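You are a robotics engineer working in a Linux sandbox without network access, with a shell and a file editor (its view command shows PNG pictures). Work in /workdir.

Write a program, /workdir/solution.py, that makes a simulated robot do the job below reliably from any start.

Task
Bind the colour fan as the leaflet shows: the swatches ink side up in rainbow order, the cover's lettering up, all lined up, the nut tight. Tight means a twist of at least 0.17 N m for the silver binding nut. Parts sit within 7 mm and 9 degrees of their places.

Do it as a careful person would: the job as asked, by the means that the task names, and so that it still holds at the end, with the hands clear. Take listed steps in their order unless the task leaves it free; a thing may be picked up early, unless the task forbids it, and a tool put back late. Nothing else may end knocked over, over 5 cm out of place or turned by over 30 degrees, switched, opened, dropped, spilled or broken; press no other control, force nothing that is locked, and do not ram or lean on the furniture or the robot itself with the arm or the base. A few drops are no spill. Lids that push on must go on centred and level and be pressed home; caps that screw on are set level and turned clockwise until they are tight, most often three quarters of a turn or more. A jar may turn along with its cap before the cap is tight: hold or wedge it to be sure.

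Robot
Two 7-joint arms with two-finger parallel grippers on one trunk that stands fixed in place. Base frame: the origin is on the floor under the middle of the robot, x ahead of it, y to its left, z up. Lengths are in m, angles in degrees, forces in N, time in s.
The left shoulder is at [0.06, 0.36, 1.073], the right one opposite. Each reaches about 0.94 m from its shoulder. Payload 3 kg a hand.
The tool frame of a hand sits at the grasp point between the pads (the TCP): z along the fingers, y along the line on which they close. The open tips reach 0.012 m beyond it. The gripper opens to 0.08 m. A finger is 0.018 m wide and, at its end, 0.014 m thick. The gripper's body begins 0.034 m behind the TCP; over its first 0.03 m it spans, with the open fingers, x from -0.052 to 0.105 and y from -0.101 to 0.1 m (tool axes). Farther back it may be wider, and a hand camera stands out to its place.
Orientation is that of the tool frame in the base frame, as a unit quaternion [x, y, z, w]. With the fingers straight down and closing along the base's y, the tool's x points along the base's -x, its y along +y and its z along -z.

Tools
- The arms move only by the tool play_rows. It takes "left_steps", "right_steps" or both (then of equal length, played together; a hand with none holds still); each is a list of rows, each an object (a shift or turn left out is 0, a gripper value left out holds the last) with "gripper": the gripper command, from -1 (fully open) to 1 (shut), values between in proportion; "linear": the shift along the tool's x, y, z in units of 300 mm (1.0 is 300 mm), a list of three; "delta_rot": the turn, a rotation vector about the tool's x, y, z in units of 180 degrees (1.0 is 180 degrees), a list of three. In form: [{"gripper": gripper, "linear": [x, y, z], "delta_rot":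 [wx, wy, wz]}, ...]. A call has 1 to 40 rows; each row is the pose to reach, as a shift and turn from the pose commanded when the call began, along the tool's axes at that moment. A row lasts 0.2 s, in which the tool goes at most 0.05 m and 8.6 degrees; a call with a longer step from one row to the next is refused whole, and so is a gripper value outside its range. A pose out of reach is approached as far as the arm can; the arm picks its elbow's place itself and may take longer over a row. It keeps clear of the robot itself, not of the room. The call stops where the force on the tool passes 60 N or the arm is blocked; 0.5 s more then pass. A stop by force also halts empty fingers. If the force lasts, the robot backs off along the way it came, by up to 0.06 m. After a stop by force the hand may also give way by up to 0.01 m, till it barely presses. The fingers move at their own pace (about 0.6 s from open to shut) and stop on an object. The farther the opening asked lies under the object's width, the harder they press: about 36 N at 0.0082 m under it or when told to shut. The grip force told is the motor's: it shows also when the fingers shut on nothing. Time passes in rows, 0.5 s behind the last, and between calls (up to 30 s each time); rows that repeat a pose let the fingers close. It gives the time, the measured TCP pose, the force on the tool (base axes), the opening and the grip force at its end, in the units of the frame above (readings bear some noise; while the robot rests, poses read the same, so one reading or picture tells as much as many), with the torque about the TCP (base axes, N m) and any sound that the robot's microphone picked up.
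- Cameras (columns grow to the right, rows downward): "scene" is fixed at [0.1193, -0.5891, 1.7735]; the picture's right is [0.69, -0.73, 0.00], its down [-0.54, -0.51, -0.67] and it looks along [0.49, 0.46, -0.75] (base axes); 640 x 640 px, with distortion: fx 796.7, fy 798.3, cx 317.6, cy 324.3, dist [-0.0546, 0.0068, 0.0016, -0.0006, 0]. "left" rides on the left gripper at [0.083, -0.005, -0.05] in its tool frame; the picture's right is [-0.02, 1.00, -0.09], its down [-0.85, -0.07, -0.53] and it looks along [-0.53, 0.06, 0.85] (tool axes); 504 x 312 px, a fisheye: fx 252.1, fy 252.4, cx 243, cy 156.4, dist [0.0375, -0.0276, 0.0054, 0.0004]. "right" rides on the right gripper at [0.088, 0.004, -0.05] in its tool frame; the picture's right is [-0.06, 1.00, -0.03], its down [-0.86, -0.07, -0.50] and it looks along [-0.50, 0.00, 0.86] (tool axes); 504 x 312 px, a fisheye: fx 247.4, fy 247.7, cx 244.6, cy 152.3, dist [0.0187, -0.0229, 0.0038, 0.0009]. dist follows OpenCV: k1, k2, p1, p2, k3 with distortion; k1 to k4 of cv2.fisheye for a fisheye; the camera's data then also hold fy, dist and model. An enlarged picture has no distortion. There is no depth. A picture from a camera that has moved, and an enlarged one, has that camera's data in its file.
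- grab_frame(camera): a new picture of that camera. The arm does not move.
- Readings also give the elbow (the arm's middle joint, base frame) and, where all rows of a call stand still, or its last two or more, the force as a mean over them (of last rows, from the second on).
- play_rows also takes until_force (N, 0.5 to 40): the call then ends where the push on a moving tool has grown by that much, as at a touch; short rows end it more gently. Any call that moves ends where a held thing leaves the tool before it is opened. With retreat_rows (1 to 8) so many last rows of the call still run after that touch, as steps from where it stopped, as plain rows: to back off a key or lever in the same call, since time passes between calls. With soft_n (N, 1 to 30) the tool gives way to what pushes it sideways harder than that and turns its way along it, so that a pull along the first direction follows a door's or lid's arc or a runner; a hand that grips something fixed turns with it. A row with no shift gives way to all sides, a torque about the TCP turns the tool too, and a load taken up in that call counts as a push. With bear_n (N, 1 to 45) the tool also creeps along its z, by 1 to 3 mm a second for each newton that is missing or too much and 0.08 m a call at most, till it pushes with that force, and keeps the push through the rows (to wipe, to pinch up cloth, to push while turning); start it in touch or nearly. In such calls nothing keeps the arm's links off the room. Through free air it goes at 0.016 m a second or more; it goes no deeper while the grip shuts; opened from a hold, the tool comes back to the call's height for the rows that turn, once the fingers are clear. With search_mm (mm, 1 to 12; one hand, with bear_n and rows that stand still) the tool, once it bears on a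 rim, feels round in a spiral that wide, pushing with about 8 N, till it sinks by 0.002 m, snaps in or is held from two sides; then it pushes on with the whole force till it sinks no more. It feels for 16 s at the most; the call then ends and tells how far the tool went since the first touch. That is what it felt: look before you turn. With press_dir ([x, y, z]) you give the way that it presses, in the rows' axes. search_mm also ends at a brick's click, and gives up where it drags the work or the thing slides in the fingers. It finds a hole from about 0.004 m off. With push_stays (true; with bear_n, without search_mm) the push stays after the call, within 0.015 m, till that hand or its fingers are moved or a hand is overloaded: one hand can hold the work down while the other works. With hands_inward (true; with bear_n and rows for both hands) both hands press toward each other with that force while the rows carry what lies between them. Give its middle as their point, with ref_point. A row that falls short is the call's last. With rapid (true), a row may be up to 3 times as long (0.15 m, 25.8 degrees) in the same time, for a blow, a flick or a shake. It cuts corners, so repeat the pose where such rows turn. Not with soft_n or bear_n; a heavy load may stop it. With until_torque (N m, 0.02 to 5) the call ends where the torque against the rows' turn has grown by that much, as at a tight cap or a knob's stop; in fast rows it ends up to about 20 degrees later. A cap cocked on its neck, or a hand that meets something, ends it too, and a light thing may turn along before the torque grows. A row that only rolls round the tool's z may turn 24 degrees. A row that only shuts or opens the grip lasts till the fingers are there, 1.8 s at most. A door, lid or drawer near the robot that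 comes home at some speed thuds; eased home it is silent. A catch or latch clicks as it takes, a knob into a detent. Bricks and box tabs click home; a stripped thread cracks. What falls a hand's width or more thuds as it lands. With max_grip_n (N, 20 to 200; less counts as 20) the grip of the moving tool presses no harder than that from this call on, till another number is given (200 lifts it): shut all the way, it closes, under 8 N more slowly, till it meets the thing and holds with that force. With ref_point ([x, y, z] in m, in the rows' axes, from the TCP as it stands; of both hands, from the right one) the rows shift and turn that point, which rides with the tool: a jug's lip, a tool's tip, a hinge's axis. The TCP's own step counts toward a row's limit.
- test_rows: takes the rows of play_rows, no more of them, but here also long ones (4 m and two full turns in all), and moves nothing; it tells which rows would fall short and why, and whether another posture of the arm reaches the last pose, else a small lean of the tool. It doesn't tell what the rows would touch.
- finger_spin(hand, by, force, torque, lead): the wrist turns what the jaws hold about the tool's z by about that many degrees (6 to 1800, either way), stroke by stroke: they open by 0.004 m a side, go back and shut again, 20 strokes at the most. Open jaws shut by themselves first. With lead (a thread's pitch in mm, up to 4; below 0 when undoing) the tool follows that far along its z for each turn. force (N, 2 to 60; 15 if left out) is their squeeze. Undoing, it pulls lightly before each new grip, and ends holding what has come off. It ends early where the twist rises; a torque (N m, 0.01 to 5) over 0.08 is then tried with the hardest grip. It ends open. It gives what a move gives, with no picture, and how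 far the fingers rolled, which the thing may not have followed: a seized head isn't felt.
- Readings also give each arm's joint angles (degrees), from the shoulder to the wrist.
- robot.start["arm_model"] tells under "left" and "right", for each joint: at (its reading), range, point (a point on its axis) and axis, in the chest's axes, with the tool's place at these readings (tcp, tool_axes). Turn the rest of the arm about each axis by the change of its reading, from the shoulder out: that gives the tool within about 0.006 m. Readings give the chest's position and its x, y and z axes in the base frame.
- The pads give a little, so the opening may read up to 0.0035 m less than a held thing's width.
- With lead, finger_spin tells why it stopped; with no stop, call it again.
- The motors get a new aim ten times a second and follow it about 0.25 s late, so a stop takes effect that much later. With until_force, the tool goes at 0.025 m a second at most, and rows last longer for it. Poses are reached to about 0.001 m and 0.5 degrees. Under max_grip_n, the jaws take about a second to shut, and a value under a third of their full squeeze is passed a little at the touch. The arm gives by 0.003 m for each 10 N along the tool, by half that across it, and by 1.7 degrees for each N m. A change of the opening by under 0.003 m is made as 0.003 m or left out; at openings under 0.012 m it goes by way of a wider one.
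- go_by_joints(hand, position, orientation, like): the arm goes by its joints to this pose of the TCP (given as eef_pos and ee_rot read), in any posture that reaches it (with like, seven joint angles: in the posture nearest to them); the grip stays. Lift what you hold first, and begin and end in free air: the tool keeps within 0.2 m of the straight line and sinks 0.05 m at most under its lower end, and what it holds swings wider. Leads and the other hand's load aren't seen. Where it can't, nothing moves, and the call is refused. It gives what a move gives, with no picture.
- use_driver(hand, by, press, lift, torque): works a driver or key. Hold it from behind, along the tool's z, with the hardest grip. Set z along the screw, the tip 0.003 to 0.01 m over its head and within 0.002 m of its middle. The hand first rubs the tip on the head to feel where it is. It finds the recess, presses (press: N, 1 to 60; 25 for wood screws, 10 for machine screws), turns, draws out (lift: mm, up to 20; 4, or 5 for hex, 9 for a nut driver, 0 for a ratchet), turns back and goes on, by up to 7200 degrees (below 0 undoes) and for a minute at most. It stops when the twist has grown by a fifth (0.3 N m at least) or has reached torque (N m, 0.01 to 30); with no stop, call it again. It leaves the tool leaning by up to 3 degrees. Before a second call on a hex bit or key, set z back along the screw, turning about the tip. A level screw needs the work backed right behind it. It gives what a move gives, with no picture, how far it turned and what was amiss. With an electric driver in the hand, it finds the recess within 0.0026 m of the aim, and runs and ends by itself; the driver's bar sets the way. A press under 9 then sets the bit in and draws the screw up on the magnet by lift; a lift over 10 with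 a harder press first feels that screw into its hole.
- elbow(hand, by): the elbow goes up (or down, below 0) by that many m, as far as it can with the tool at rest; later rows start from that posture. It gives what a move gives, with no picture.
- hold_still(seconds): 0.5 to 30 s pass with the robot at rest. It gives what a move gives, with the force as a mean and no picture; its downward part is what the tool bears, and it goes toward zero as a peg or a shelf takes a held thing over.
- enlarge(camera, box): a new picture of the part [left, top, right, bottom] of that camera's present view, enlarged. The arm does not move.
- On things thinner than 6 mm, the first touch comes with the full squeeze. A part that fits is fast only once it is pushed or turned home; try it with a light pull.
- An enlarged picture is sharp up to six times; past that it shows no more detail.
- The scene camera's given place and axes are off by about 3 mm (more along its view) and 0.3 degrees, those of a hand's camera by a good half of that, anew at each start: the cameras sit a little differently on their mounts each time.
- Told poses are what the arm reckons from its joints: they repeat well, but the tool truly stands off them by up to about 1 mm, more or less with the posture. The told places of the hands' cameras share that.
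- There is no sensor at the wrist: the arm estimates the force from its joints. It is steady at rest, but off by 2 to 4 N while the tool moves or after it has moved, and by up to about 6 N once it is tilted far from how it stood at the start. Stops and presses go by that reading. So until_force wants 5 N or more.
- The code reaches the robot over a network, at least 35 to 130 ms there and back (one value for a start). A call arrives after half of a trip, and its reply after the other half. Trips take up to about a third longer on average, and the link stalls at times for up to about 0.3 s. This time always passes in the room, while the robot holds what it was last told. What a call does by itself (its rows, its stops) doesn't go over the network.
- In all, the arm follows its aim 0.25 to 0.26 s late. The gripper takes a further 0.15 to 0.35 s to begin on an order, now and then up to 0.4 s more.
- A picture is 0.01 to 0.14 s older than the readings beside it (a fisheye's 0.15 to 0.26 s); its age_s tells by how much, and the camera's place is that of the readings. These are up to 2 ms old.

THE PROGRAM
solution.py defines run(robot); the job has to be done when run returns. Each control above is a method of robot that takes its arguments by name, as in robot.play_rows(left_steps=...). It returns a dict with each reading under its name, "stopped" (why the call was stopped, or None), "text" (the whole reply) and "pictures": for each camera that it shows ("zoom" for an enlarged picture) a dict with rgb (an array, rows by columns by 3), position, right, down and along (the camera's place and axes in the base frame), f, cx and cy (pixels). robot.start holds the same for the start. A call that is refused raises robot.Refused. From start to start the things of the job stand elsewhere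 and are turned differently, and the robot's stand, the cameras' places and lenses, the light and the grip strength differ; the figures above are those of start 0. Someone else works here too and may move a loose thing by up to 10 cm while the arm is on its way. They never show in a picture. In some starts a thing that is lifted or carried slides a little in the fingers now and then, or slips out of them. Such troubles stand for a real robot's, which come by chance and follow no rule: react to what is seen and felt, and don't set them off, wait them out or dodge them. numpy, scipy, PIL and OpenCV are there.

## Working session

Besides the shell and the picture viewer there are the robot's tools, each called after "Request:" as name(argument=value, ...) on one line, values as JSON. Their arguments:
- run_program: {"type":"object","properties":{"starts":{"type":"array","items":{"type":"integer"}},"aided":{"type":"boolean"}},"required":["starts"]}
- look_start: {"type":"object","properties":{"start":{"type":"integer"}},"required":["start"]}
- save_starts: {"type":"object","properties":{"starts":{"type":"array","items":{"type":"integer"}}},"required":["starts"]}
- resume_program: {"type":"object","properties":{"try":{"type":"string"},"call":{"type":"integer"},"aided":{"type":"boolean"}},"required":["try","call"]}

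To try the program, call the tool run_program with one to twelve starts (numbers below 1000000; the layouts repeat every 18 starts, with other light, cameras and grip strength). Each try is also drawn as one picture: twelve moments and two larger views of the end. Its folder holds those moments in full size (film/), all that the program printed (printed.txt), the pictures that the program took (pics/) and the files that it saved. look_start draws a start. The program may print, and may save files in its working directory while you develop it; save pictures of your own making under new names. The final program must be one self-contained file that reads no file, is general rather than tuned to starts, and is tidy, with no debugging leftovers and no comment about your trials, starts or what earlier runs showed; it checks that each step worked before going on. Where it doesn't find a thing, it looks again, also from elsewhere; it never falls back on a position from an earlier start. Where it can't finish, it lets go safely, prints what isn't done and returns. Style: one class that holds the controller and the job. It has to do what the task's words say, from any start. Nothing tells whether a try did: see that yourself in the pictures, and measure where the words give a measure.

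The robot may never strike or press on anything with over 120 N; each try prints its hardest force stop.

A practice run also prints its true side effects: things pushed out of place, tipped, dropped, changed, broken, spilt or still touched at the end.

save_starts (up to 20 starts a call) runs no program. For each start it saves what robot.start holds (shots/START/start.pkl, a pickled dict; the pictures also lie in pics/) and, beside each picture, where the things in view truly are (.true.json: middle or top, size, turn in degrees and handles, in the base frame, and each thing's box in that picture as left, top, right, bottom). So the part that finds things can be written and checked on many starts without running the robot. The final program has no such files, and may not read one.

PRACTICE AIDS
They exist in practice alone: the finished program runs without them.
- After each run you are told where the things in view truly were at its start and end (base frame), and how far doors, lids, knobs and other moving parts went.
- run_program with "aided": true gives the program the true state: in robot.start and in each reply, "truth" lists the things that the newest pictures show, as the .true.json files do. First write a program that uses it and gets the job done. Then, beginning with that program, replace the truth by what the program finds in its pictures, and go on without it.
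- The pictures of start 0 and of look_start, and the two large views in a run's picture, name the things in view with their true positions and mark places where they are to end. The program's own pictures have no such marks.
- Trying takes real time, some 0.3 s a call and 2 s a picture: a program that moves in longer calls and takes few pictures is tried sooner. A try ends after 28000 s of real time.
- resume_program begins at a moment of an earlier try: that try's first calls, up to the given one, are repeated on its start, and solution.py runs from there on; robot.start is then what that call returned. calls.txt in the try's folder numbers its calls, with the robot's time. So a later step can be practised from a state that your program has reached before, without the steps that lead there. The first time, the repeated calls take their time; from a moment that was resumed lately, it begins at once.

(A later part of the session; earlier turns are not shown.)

Request:
run_program(starts=[170,155,159,163], aided=true)

```text
start 170: the program ran to its end; ended at 1003 s after 656 calls; force stops 0; side effects: none; picture: runs/058_start170/film.png
truly, at the start (base frame, m): fan back cover middle [0.635, 0.196, 0.76], turned -35.0 degrees; purple swatch middle [0.802, 0.298, 0.755], turned 168.0 degrees; blue swatch middle [0.763, 0.153, 0.755], turned 157.0 degrees; teal swatch middle [0.825, 0.369, 0.755], turned 165.0 degrees; green swatch middle [0.83, -0.269, 0.755], turned -168.0 degrees; yellow swatch middle [0.783, -0.042, 0.755], turned -171.0 degrees; orange swatch middle [0.815, -0.196, 0.755], turned 16.0 degrees; red swatch middle [0.779, 0.218, 0.755], turned -11.0 degrees; fan front cover middle [0.803, -0.123, 0.755], turned 172.0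 degrees; silver binding nut middle [0.64, -0.315, 0.747], turned 98.0 degrees; drying rack middle [0.813, -0.155, 0.746], turned -79.0 degrees
truly, at the end (base frame, m): fan back cover middle [0.594, 0.09, 0.76], turned 86.0 degrees; purple swatch middle [0.594, 0.089, 0.748], turned 87.0 degrees; blue swatch middle [0.598, 0.09, 0.751], turned 81.0 degrees; teal swatch middle [0.606, 0.087, 0.754], turned 68.0 degrees; green swatch middle [0.627, 0.029, 0.752], turned -28.0 degrees; yellow swatch middle [0.627, 0.029, 0.755], turned -28.0 degrees; orange swatch middle [0.627, 0.028, 0.757], turned -30.0 degrees; red swatch middle [0.626, 0.026, 0.76], turned -32.0 degrees; fan front cover middle [0.63, 0.034, 0.764], turned -20.0 degrees; silver binding nut middle [0.591, 0.048, 0.785], turned 10.0 degrees; drying rack middle [0.813, -0.155, 0.746], turned -79.0 degrees; drying rack middle [0.797, 0.258, 0.746], turned -106.0 degrees; colour fan leaflet middle [1.0, -0.032, 0.876], turned -89.0 degrees

start 155: the program ran to its end; ended at 906 s after 650 calls; force stops 0; side effects: none; picture: runs/058_start155/film.png
truly, at the start (base frame, m): fan back cover middle [0.625, 0.059, 0.771], turned -93.0 degrees; purple swatch middle [0.732, -0.076, 0.761], turned 4.0 degrees; blue swatch middle [0.811, 0.377, 0.759], turned -19.0 degrees; teal swatch middle [0.746, 0.182, 0.761], turned -19.0 degrees; green swatch middle [0.738, -0.144, 0.76], turned 4.0 degrees; yellow swatch middle [0.79, 0.312, 0.763], turned -18.0 degrees; orange swatch middle [0.743, -0.213, 0.759], turned 4.0 degrees; red swatch middle [0.768, 0.247, 0.763], turned -18.0 degrees; fan front cover middle [0.727, -0.004, 0.76], turned 5.0 degrees; silver binding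 nut middle [0.821, 0.099, 0.757], turned 134.0 degrees; drying rack middle [0.768, 0.296, 0.754], turned -77.0 degrees
truly, at the end (base frame, m): fan back cover middle [0.638, 0.071, 0.771], turned 71.0 degrees; purple swatch middle [0.638, 0.071, 0.758], turned 71.0 degrees; blue swatch middle [0.638, 0.071, 0.761], turned 71.0 degrees; teal swatch middle [0.638, 0.071, 0.765], turned 71.0 degrees; green swatch middle [0.638, 0.071, 0.768], turned 71.0 degrees; yellow swatch middle [0.638, 0.071, 0.771], turned 71.0 degrees; orange swatch middle [0.638, 0.071, 0.774], turned 71.0 degrees; red swatch middle [0.639, 0.07, 0.777], turned 71.0 degrees; fan front cover middle [0.639, 0.07, 0.781], turned 70.0 degrees; silver binding nut middle [0.622, 0.026, 0.793], turned -161.0 degrees

start 159: the program ran to its end; ended at 922 s after 661 calls; force stops 0; side effects: none; picture: runs/058_start159/film.png
truly, at the start (base frame, m): fan back cover middle [0.682, 0.282, 0.765], turned -84.0 degrees; purple swatch middle [0.791, -0.034, 0.756], turned -3.0 degrees; blue swatch middle [0.82, 0.395, 0.756], turned 7.0 degrees; teal swatch middle [0.84, 0.197, 0.75], turned 18.0 degrees; green swatch middle [0.788, -0.104, 0.756], turned -3.0 degrees; yellow swatch middle [0.824, 0.314, 0.756], turned 6.0 degrees; orange swatch middle [0.784, -0.173, 0.756], turned -3.0 degrees; red swatch middle [0.837, 0.257, 0.753], turned 6.0 degrees; fan front cover middle [0.795, 0.035, 0.756], turned -3.0 degrees; silver binding nut middle [0.874, 0.102, 0.751], turned -68.0 degrees; drying rack middle [0.769, -0.076, 0.748], turned -84.0 degrees
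truly, at the end (base frame, m): fan back cover middle [0.694, 0.146, 0.765], turned -90.0 degrees; purple swatch middle [0.694, 0.147, 0.752], turned -89.0 degrees; blue swatch middle [0.694, 0.147, 0.755], turned -89.0 degrees; teal swatch middle [0.694, 0.146, 0.759], turned -89.0 degrees; green swatch middle [0.694, 0.146, 0.762], turned -89.0 degrees; yellow swatch middle [0.694, 0.146, 0.765], turned -89.0 degrees; orange swatch middle [0.694, 0.146, 0.768], turned -89.0 degrees; red swatch middle [0.694, 0.146, 0.771], turned -89.0 degrees; fan front cover middle [0.694, 0.146, 0.775], turned -89.0 degrees; silver binding nut middle [0.694, 0.193, 0.787], turned -100.0 degrees

start 163: the program ran to its end; ended at 882 s after 657 calls; force stops 0; side effects: none; picture: runs/058_start163/film.png
truly, at the start (base frame, m): fan back cover middle [0.598, -0.114, 0.754], turned -64.0 degrees; purple swatch middle [0.715, -0.125, 0.746], turned -21.0 degrees; blue swatch middle [0.596, 0.393, 0.746], turned 19.0 degrees; teal swatch middle [0.663, 0.2, 0.733], turned 17.0 degrees; green swatch middle [0.731, -0.189, 0.746], turned -1.0 degrees; yellow swatch middle [0.618, 0.33, 0.746], turned 19.0 degrees; orange swatch middle [0.729, -0.256, 0.746], turned -1.0 degrees; red swatch middle [0.641, 0.267, 0.746], turned 20.0 degrees; fan front cover middle [0.732, -0.041, 0.747], turned -13.0 degrees; silver binding nut middle [0.611, -0.322, 0.74], turned -1.0 degrees; drying rack middle [0.602, 0.349, 0.738], turned -89.0 degrees; drying rack middle [0.716, -0.137, 0.738], turned -103.0 degrees; colour fan leaflet middle [0.916, -0.074, 0.867], turned -88.0 degrees
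truly, at the end (base frame, m): fan back cover middle [0.594, -0.053, 0.754], turned -78.0 degrees; purple swatch middle [0.594, -0.053, 0.742], turned -78.0 degrees; blue swatch middle [0.594, -0.054, 0.745], turned -78.0 degrees; teal swatch middle [0.594, -0.054, 0.748], turned -78.0 degrees; green swatch middle [0.594, -0.054, 0.751], turned -78.0 degrees; yellow swatch middle [0.594, -0.054, 0.754], turned -78.0 degrees; orange swatch middle [0.594, -0.053, 0.756], turned -78.0 degrees; red swatch middle [0.593, -0.054, 0.759], turned -78.0 degrees; fan front cover middle [0.593, -0.054, 0.763], turned -78.0 degrees; silver binding nut middle [0.585, -0.01, 0.774], turned -75.0 degrees; drying rack middle [0.603, 0.347, 0.738], turned -89.0 degrees
```

```bash
cd /workdir && for d in runs/058_start*; do echo == $d; grep -E "SKEWED|YAWS|TROUBLE|clings -> True|CRASH|Error|^END" $d/log.txt | sed 's/^ *//; s/\.0//g' | cut -c1-90 | tr '\n' '|'; echo; done
```

```text
== runs/058_start155
SKEWED 10|YAWS [75, 74]|SKEWED -12|YAWS [75, 74, 74, 74]|SKEWED 18|YAWS [75, 74, 74, 75, 73]|SKEWED -9|SKEWED 11|TROUBLE tighten the plates could not be lined up # 488 v 119|YAWS [73, 72, 72, 72, 72, 72, 71, 71, 71]|END 906.4 ['back cover', 'purple', 'blue', 'teal', 'green', 'yellow', 'orange', 'red', 'fr|
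== runs/058_start159
SKEWED 10|YAWS [-76, -77]|SKEWED -12|YAWS [-77, -78, -78, -80]|SKEWED 18|YAWS [-76, -77, -77, -78, -73]|SKEWED -9|YAWS [-77, -77, -81, -80, -72, -72, -72]|SKEWED 11|YAWS [-76, -77, -82, -82, -73, -73, -72, -72, -68]|END 922.1 ['back cover', 'purple', 'blue', 'teal', 'green', 'yellow', 'orange', 'red', 'fr|
== runs/058_start163
SKEWED 10|YAWS [-77, -78]|TROUBLE thread the teal slipped out of the fingers # 163 v 40|TROUBLE add_plate the teal slipped out of the fingers # 222 v 54|YAWS [-77, -78, -78, -77]|SKEWED 18|YAWS [-76, -77, -77, -77, -78]|SKEWED -9|YAWS [-76, -77, -77, -76, -77, -78, -76]|SKEWED 11|YAWS [-75, -76, -76, -76, -77, -80, -78, -76, -65]|END 882.4 ['back cover', 'purple', 'blue', 'teal', 'green', 'yellow', 'orange', 'red', 'fr|
== runs/058_start170
SKEWED 10|YAWS [70, 80]|SKEWED -12|YAWS [69, 79, 79, 69]|SKEWED 18|TROUBLE square the plates could not be lined up # 224 v 53|TROUBLE square the plates could not be lined up # 231 v 53|YAWS [72, 81, 81, 68, 81]|SKEWED -9|YAWS [72, 82, 79, 67, 78, 82, 77]|SKEWED 11|YAWS [71, 80, 78, 64, 80, 86, 80, 77, 85]|TROUBLE seat the nut slipped out of the fingers # 428 v 100|TROUBLE tighten the plates could not be lined up # 538 v 124|YAWS [86, 87, 81, 68, -28, -28, -30, -32, -20]|TROUBLE tighten the plates could not be lined up # 566 v 126|TROUBLE take the front cover is not where it was # 589 v 135|TROUBLE take the front cover is not where it was # 612 v 144|TROUBLE take the front cover is not where it was # 635 v 153|TROUBLE take the front cover is not where it was # 656 v 162|CRASH Traceback (most recent call last):|if s.reading['clock']-s.t0>1150 or s.troubles>7: raise SystemError('cut off')|SystemError: cut off|END 1002.6 ['back cover', 'purple', 'blue', 'teal', 'green', 'yellow', 'orange', 'red',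 'f|
```

```bash
cd /workdir && wc -l src/*.py && cat src/g_nut.py
```

```text
   91 src/a_head.py
  257 src/b_vision.py
   47 src/c_round.py
  190 src/d_find.py
  128 src/e_hand.py
  876 src/f_class.py
  261 src/g_nut.py
 1850 total
    def pinch(self, hand, pose):
        """Shuts the open fingers on the sides of the stack."""
        self.feel(hand, pose, 0.004)
        if self.tool(hand).p[2] > pose.p[2] + 0.004 or abs(self.jaws(hand, 0.025) - WIDTH * self.scale) > 0.004:
            raise Trouble("the plates could not be lined up")

    def side_poses(self, top):
        """Poses for pinching the stack. Without the nut only the tips touch it, as a pad's ribs may catch a swatch."""
        height = TIP + (0.0025 if self.nut_on else self.stack_height() - 0.006)
        leans = [(FLIP, 0), (DOWN, 0)] + [(DOWN, 14)] * self.nut_on
        return [self.on_fan(top, [along, 0, height + pitch / 10000], axes @ turn("y", -pitch))
                for along in np.arange(-0.04, 0.031, 0.01) for axes, pitch in leans]

    def line_up(self, poses, extra=lambda hand, pose: 0, posture=None):
        """Pinches the stack near the post, where its plates stand out least, and keeps hold of it. Gives the hand."""
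        stack = frame([*self.top.p[:2], self.table], np.eye(3), name="stack")
        grips = [frame(pose.p - stack.p, pose.R, width=width, spare=0.001,
                       cost=40 * np.linalg.norm(pose.p - self.post()) + 150 * (0.07 - width))
                 for pose in poses for width in np.linspace(WIDTH * self.scale + 0.002, 0.07, 7)]
        grip = self.choose_grip(stack, grips, (0.003,), extra)
        if grip is None:
            raise Trouble("there is no room beside the stack")
        hand, pose = grip.hand, absolute(stack, grip)
        self.jaws(hand, grip.opening)
        if posture:
            self.travel(hand, shifted(pose, 0.11 * UP))
            self.set_posture(hand, posture)
        self.travel(hand, shifted(pose, (self.stack_height() + 0.005) * UP))
        self.fanned = True
        for height in (0, self.stack_height() - 0.019) if self.nut_on else ():
            self.pinch(hand, shifted(pose, height * UP))
            self.jaws(hand, grip.opening)
        self.pinch(hand, pose)
        self.skew, self.fanned = 0.0, False
        return hand

    def square(self):
        """Turns the plates about the post into line with the back cover."""
        turned = changed(self.top, R=turn("z", -self.skew) @ levelled(self.top).R)
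        in_line = shifted(turned, (mouth(self.top) - mouth(turned)) * [1, 1, 0])
        hand = self.line_up(self.side_poses(in_line))
        self.hold(hand, in_line)
        self.release(hand)

    # Binding

    def find_dropped_nut(self):
        """Looks at the nut from all sides, since it may have fallen over or onto something."""
        for _ in range(3):
            around, views = self.parts[NUT].p, []
            for aside in (0, 90, 180, 270):
                with suppress(Trouble):
                    views.append(self.look_at(around, aside))
            cells = self.cells_around(around, 0.08)
            nut = views and find_fallen_nut(views, self.area[cells], self.allowed[cells], self.scale)
            if nut and nut.support > 0.18:
                self.parts[NUT] = nut
                nut.p[2] = max(nut.p[2], self.table)
                if np.linalg.norm((nut.p - around)[:2]) < 0.04:
                    return nut
            else:
                self.find(NUT)
        return self.find(NUT)

    def nut_grip(self, nut, grips, extra=lambda hand, pose: 0):
        grip = self.choose_grip(nut, grips, (0.008, 0.004, 0.002), extra)
        if grip is None:
            raise Trouble("the fingers cannot get at the nut")
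        return grip

    def right_nut(self, nut):
        """Stands a fallen nut on its base: from its top by way of the other hand, from its side by tipping it."""
        middle = changed(nut, p=place(nut, NUT_RIM / 2 * UP), R=turn("z", heading(nut.R[:, ::-1])))
        width, upside_down = 2 * NUT_RADIUS * self.scale, nut.R[2, 2] < -0.5
        if upside_down:
            grips = round_grips(0 * UP, width, (0,))
        else:
            grips = [changed(grip, cost=4 - grip.cost, spare=0.007)
                     for grip in round_grips(0 * UP, width, (0, -12, -24)) if abs(heading(grip.R)) < 1]
        grip = self.nut_grip(middle, grips)
        hand = self.reach_for(middle, grip)
        self.grasp(middle, grip)
        if upside_down:
            self.put_down(self.turn_over(hand))
        else:
            spot = shifted(self.choose_spot(middle, [0], self.spot_strain), 0.015 * UP)
            tipped = self.nut_grip(spot, round_grips(0 * UP, width, (40,)),
                                   lambda either, pose: -pose.R[0, 2] if either == hand else np.inf)
            self.put_down(hand, absolute(absolute(spot, tipped), self.held[hand]))

    def fetch_nut(self):
        """Takes the nut, after standing it up if need be. Gives the hand."""
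        for _ in range(5):
            nut = self.find_dropped_nut() if NUT in self.handled else self.find(NUT)
            if nut.R[2, 2] > 0.5:
                grips = [changed(grip, cost=grip.cost + 600 * higher) for higher in (0, 0.004)
                         for grip in round_grips((0.0115 + higher) * UP, 2 * NUT_RADIUS * self.scale)]
                hand = self.take(nut, self.nut_grip(nut, grips))
                self.check_load(hand)
                if can_thread(self.held[hand]):
                    return hand
                self.put_down(hand)
            else:
                self.right_nut(nut)
        raise Trouble("no good hold on the nut was found")

    def touch_cover(self, hand):
        """Sets the nut in hand on the front cover for a moment, which tells how deep it sits in the fingers."""
        above = self.aim[hand]
        if self.feel(hand, shifted(above, -0.032 * UP), 0.002):
            self.stack_moved = True
            raise Trouble("the front cover was not felt")
        view, load = self.check_load(hand), self.held[hand]
        load.p = relative(view.tool, at_level(view, absolute(view.tool, load), self.top.p[2])).p
        self.move(hand, above, 0.008)

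    def seat(self, hand):
        """Presses the nut in hand onto the post, feeling for the thread if it stays on the post's top again."""
        for attempt in range(5):
            post = self.locate_post(hand)
            post[2] = self.top.p[2] + (POST_TOP - FAN_HEIGHT) * self.scale
            self.touch_cover(hand)
            self.aim_at_post(hand, post)
            self.feel(hand, shifted(self.aim[hand], -0.012 * UP), 0.001)
            for search in ({}, {"search_mm": 3})[:attempt + 1]:
                self.move(hand, self.aim[hand], settle=3, bear_n=8, **search)
                sunk = post[2] - absolute(self.tool(hand), self.held[hand]).p[2]
                if sunk > 0.008:
                    break
                if sunk > 0.0016:
                    return
            if self.fan_comes_along(hand):
                self.feel(hand, shifted(self.aim[hand], -0.02 * UP), 0.002)
                return
        raise Trouble("the nut did not go onto the post")

    def fan_comes_along(self, hand):
        """Lifts the nut a little and looks whether the fan hangs on it."""
        self.move(hand, shifted(self.aim[hand], 0.014 * UP), 0.004, until_force=20)
        view = self.check_load(hand)
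        covers = [fit_plate([view], shifted(self.top, lift * UP)) for lift in (0.0, 0.012)]
        return mouth(max(covers, key=lambda cover: cover.closeness))[2] > mouth(self.top)[2] + 0.006

    def nut_is_on(self):
        """Finds the stack and looks whether the nut is on its post."""
        hole = place(self.find(self.top.name), [HOLE_X * self.scale, 0, 0])
        outline = round_outline(NUT_SHAPE * self.scale)
        nut = fit_shape([self.last_view], hole + 0.005 * UP, outline, (0.0016, 0.0016, 0.0072))
        dome = overhead([self.last_view], "pale", nut.p + (NUT_RIM * UP + 0.006 * ring(12)) * self.scale).mean()
        self.nut_on = bool(nut.support > 0.2 and dome > 0.2)
        return self.nut_on

    def roll(self, hand, degrees, step=23.5, regrip=False, **options):
        """Turns a hand about its own axis, clockwise as seen from above. Tells whether a twist stopped it."""
        count = max(1, int(np.ceil(abs(degrees) / step)))
        rows = [{"delta_rot": [0, 0, float(degrees) * k / count / 180]} for k in range(1, count + 1)]
        if regrip:
            opened, shut = gripper_command(2 * NUT_RADIUS * self.scale + 0.009), gripper_command(0.012)
            rows = [opened, *rows, rows[-1], {**rows[-1], **shut}]
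        stopped = self.call("play_rows", **{f"{hand}_steps": rows}, **options)["stopped"]
        self.aim[hand] = self.tool(hand)
        if stopped and "torque" not in stopped and "left the tool" not in stopped:
            raise Trouble(f"the {hand} hand was held up")
        return bool(stopped)

    def twists(self, hand, middle):
        """Turns a hand through a stroke in small steps, unless it is drawn aside. Gives the twist after each step."""
        for _ in range(12):
            self.roll(hand, HALF_STROKE / 6, 3)
            yield self.reading[f"{hand}_moment"][2]
            if np.linalg.norm(self.tool(hand).p - middle.p) > 0.0035:
                return

    def screw(self, hand, middle):
        """Runs the nut down in quick strokes, then tightens it in slow ones until many readings show enough twist."""
        self.roll(hand, -HALF_STROKE)
        idle, felt, slowly, tight = np.mean(list(self.twists(hand, middle))), [], False, False
        for _ in range(55):
            back = wrap(heading(self.tool(hand).R) - heading(middle.R)) - HALF_STROKE
            self.roll(hand, back, regrip=True, max_grip_n=NUT_GRIP if slowly else 200)
            if abs(self.opening(hand) - 2 * NUT_RADIUS * self.scale) > 0.004:
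                raise Trouble("the fingers missed the nut")
            if slowly:
                for twist in self.twists(hand, middle):
                    felt.append(twist - idle)
                    tight = feels_tight(felt)
                    if tight:
                        break
                slowly = max(np.mean(felt[-3:]), np.mean(felt[-12:])) > TWIST_ERROR
            else:
                slowly = self.roll(hand, 2 * HALF_STROKE, 18, until_torque=SNUG_TWIST)
                slowly |= self.reading[f"{hand}_moment"][2] - idle > TIGHT_TWIST + TWIST_ERROR
            self.strokes += 1
            slowly |= self.strokes > QUICK_STROKES
            if tight or np.linalg.norm(self.tool(hand).p - middle.p) > 0.002:
                self.jaws(hand, 2 * NUT_RADIUS * self.scale + 0.012)
                self.move(hand, middle)
            if tight:
                return
        raise Trouble("the nut does not get tight")

    def sight_cover(self, hand, middle):
        """Looks at the front cover from over the nut."""
        self.move(hand, shifted(middle, 0.045 * UP), settle=1)
        return self.settle([self.look(hand)], self.top)

    def nut_gap(self, hand, middle):
        """Feels with shut fingers how far over the front cover the nut sits."""
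        self.jaws(hand, 0.0)
        self.move(hand, shifted(middle, 0.028 * UP), 0.01)
        self.feel(hand, shifted(middle, 0.008 * UP), 0.002)
        return self.tool(hand).p[2] - TIP - self.table - (FAN_HEIGHT + NUT_TOP) * self.scale

    def tighten(self):
        """One hand lines the fan up and holds it while the other turns the nut."""
        holder, hold = self.tail_grip(self.top)
        hand = OTHER[holder]
        self.line_up([hold], lambda either, pose: 0 if either == holder else np.inf, HOLD_JOINTS)
        middle = self.on_fan(self.top, [HOLE_X * self.scale, 0, FAN_HEIGHT * self.scale + TIP + 0.004], FLIP)
        self.jaws(hand, 2 * NUT_RADIUS * self.scale + 0.018)
        cover = self.sight_cover(hand, middle)
        if cover.support > 0.4:
            middle.p[:2] = place(cover, [HOLE_X * self.scale, 0, 0])[:2]
        self.move(hand, shifted(middle, 0.03 * UP), 0.01)
        if not self.feel(hand, middle, 0.004):
            raise Trouble("the fingers did not get beside the nut")
        self.screw(hand, middle)
        cover = self.sight_cover(hand, middle)
        if cover.support > 0.4 and abs(cover.R[:, 0] @ self.tool(holder).R[:, 1]) > np.sin(np.radians(4)):
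            raise Trouble("the front cover turned along with the nut")
        if not -0.005 < self.nut_gap(hand, middle) < 0.0025:
            raise Trouble("the nut does not sit on the front cover")
        self.park(hand)
        if self.from_edge(self.top.p) < 0.036:
            self.slide_inward(holder)
        self.let_go()

    def slide_inward(self, hand):
        """Slides the fan that a hand grips away from the table's edge, where there is room."""
        def cost(way):
            cramp = sum(self.cramp(room, shifted(self.top, part * way)) for part in (0.25, 0.5, 0.75, 1))
            inward = min(0.05, self.from_edge(self.top.p + way))
            return cramp - 400 * inward + strain(hand, shifted(self.aim[hand], way))

        room = self.room(self.top.name)
        ways = np.concatenate([length * ring(24) for length in (0, 0.02, 0.05, 0.08)])
        self.move(hand, shifted(self.aim[hand], min(ways, key=cost)), 0.004, until_force=15)

    def bind(self):
        """Puts the nut on the post and tightens it on the lined-up plates."""
        if not self.nut_is_on():
            self.prepare_stack()
            hand = self.fetch_nut()
            self.seat(hand)
            self.release(hand)
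            if not self.nut_is_on():
                raise Trouble("the nut did not stay on the post")
        self.place_stack()
        self.prepare_stack()
        self.tighten()
```

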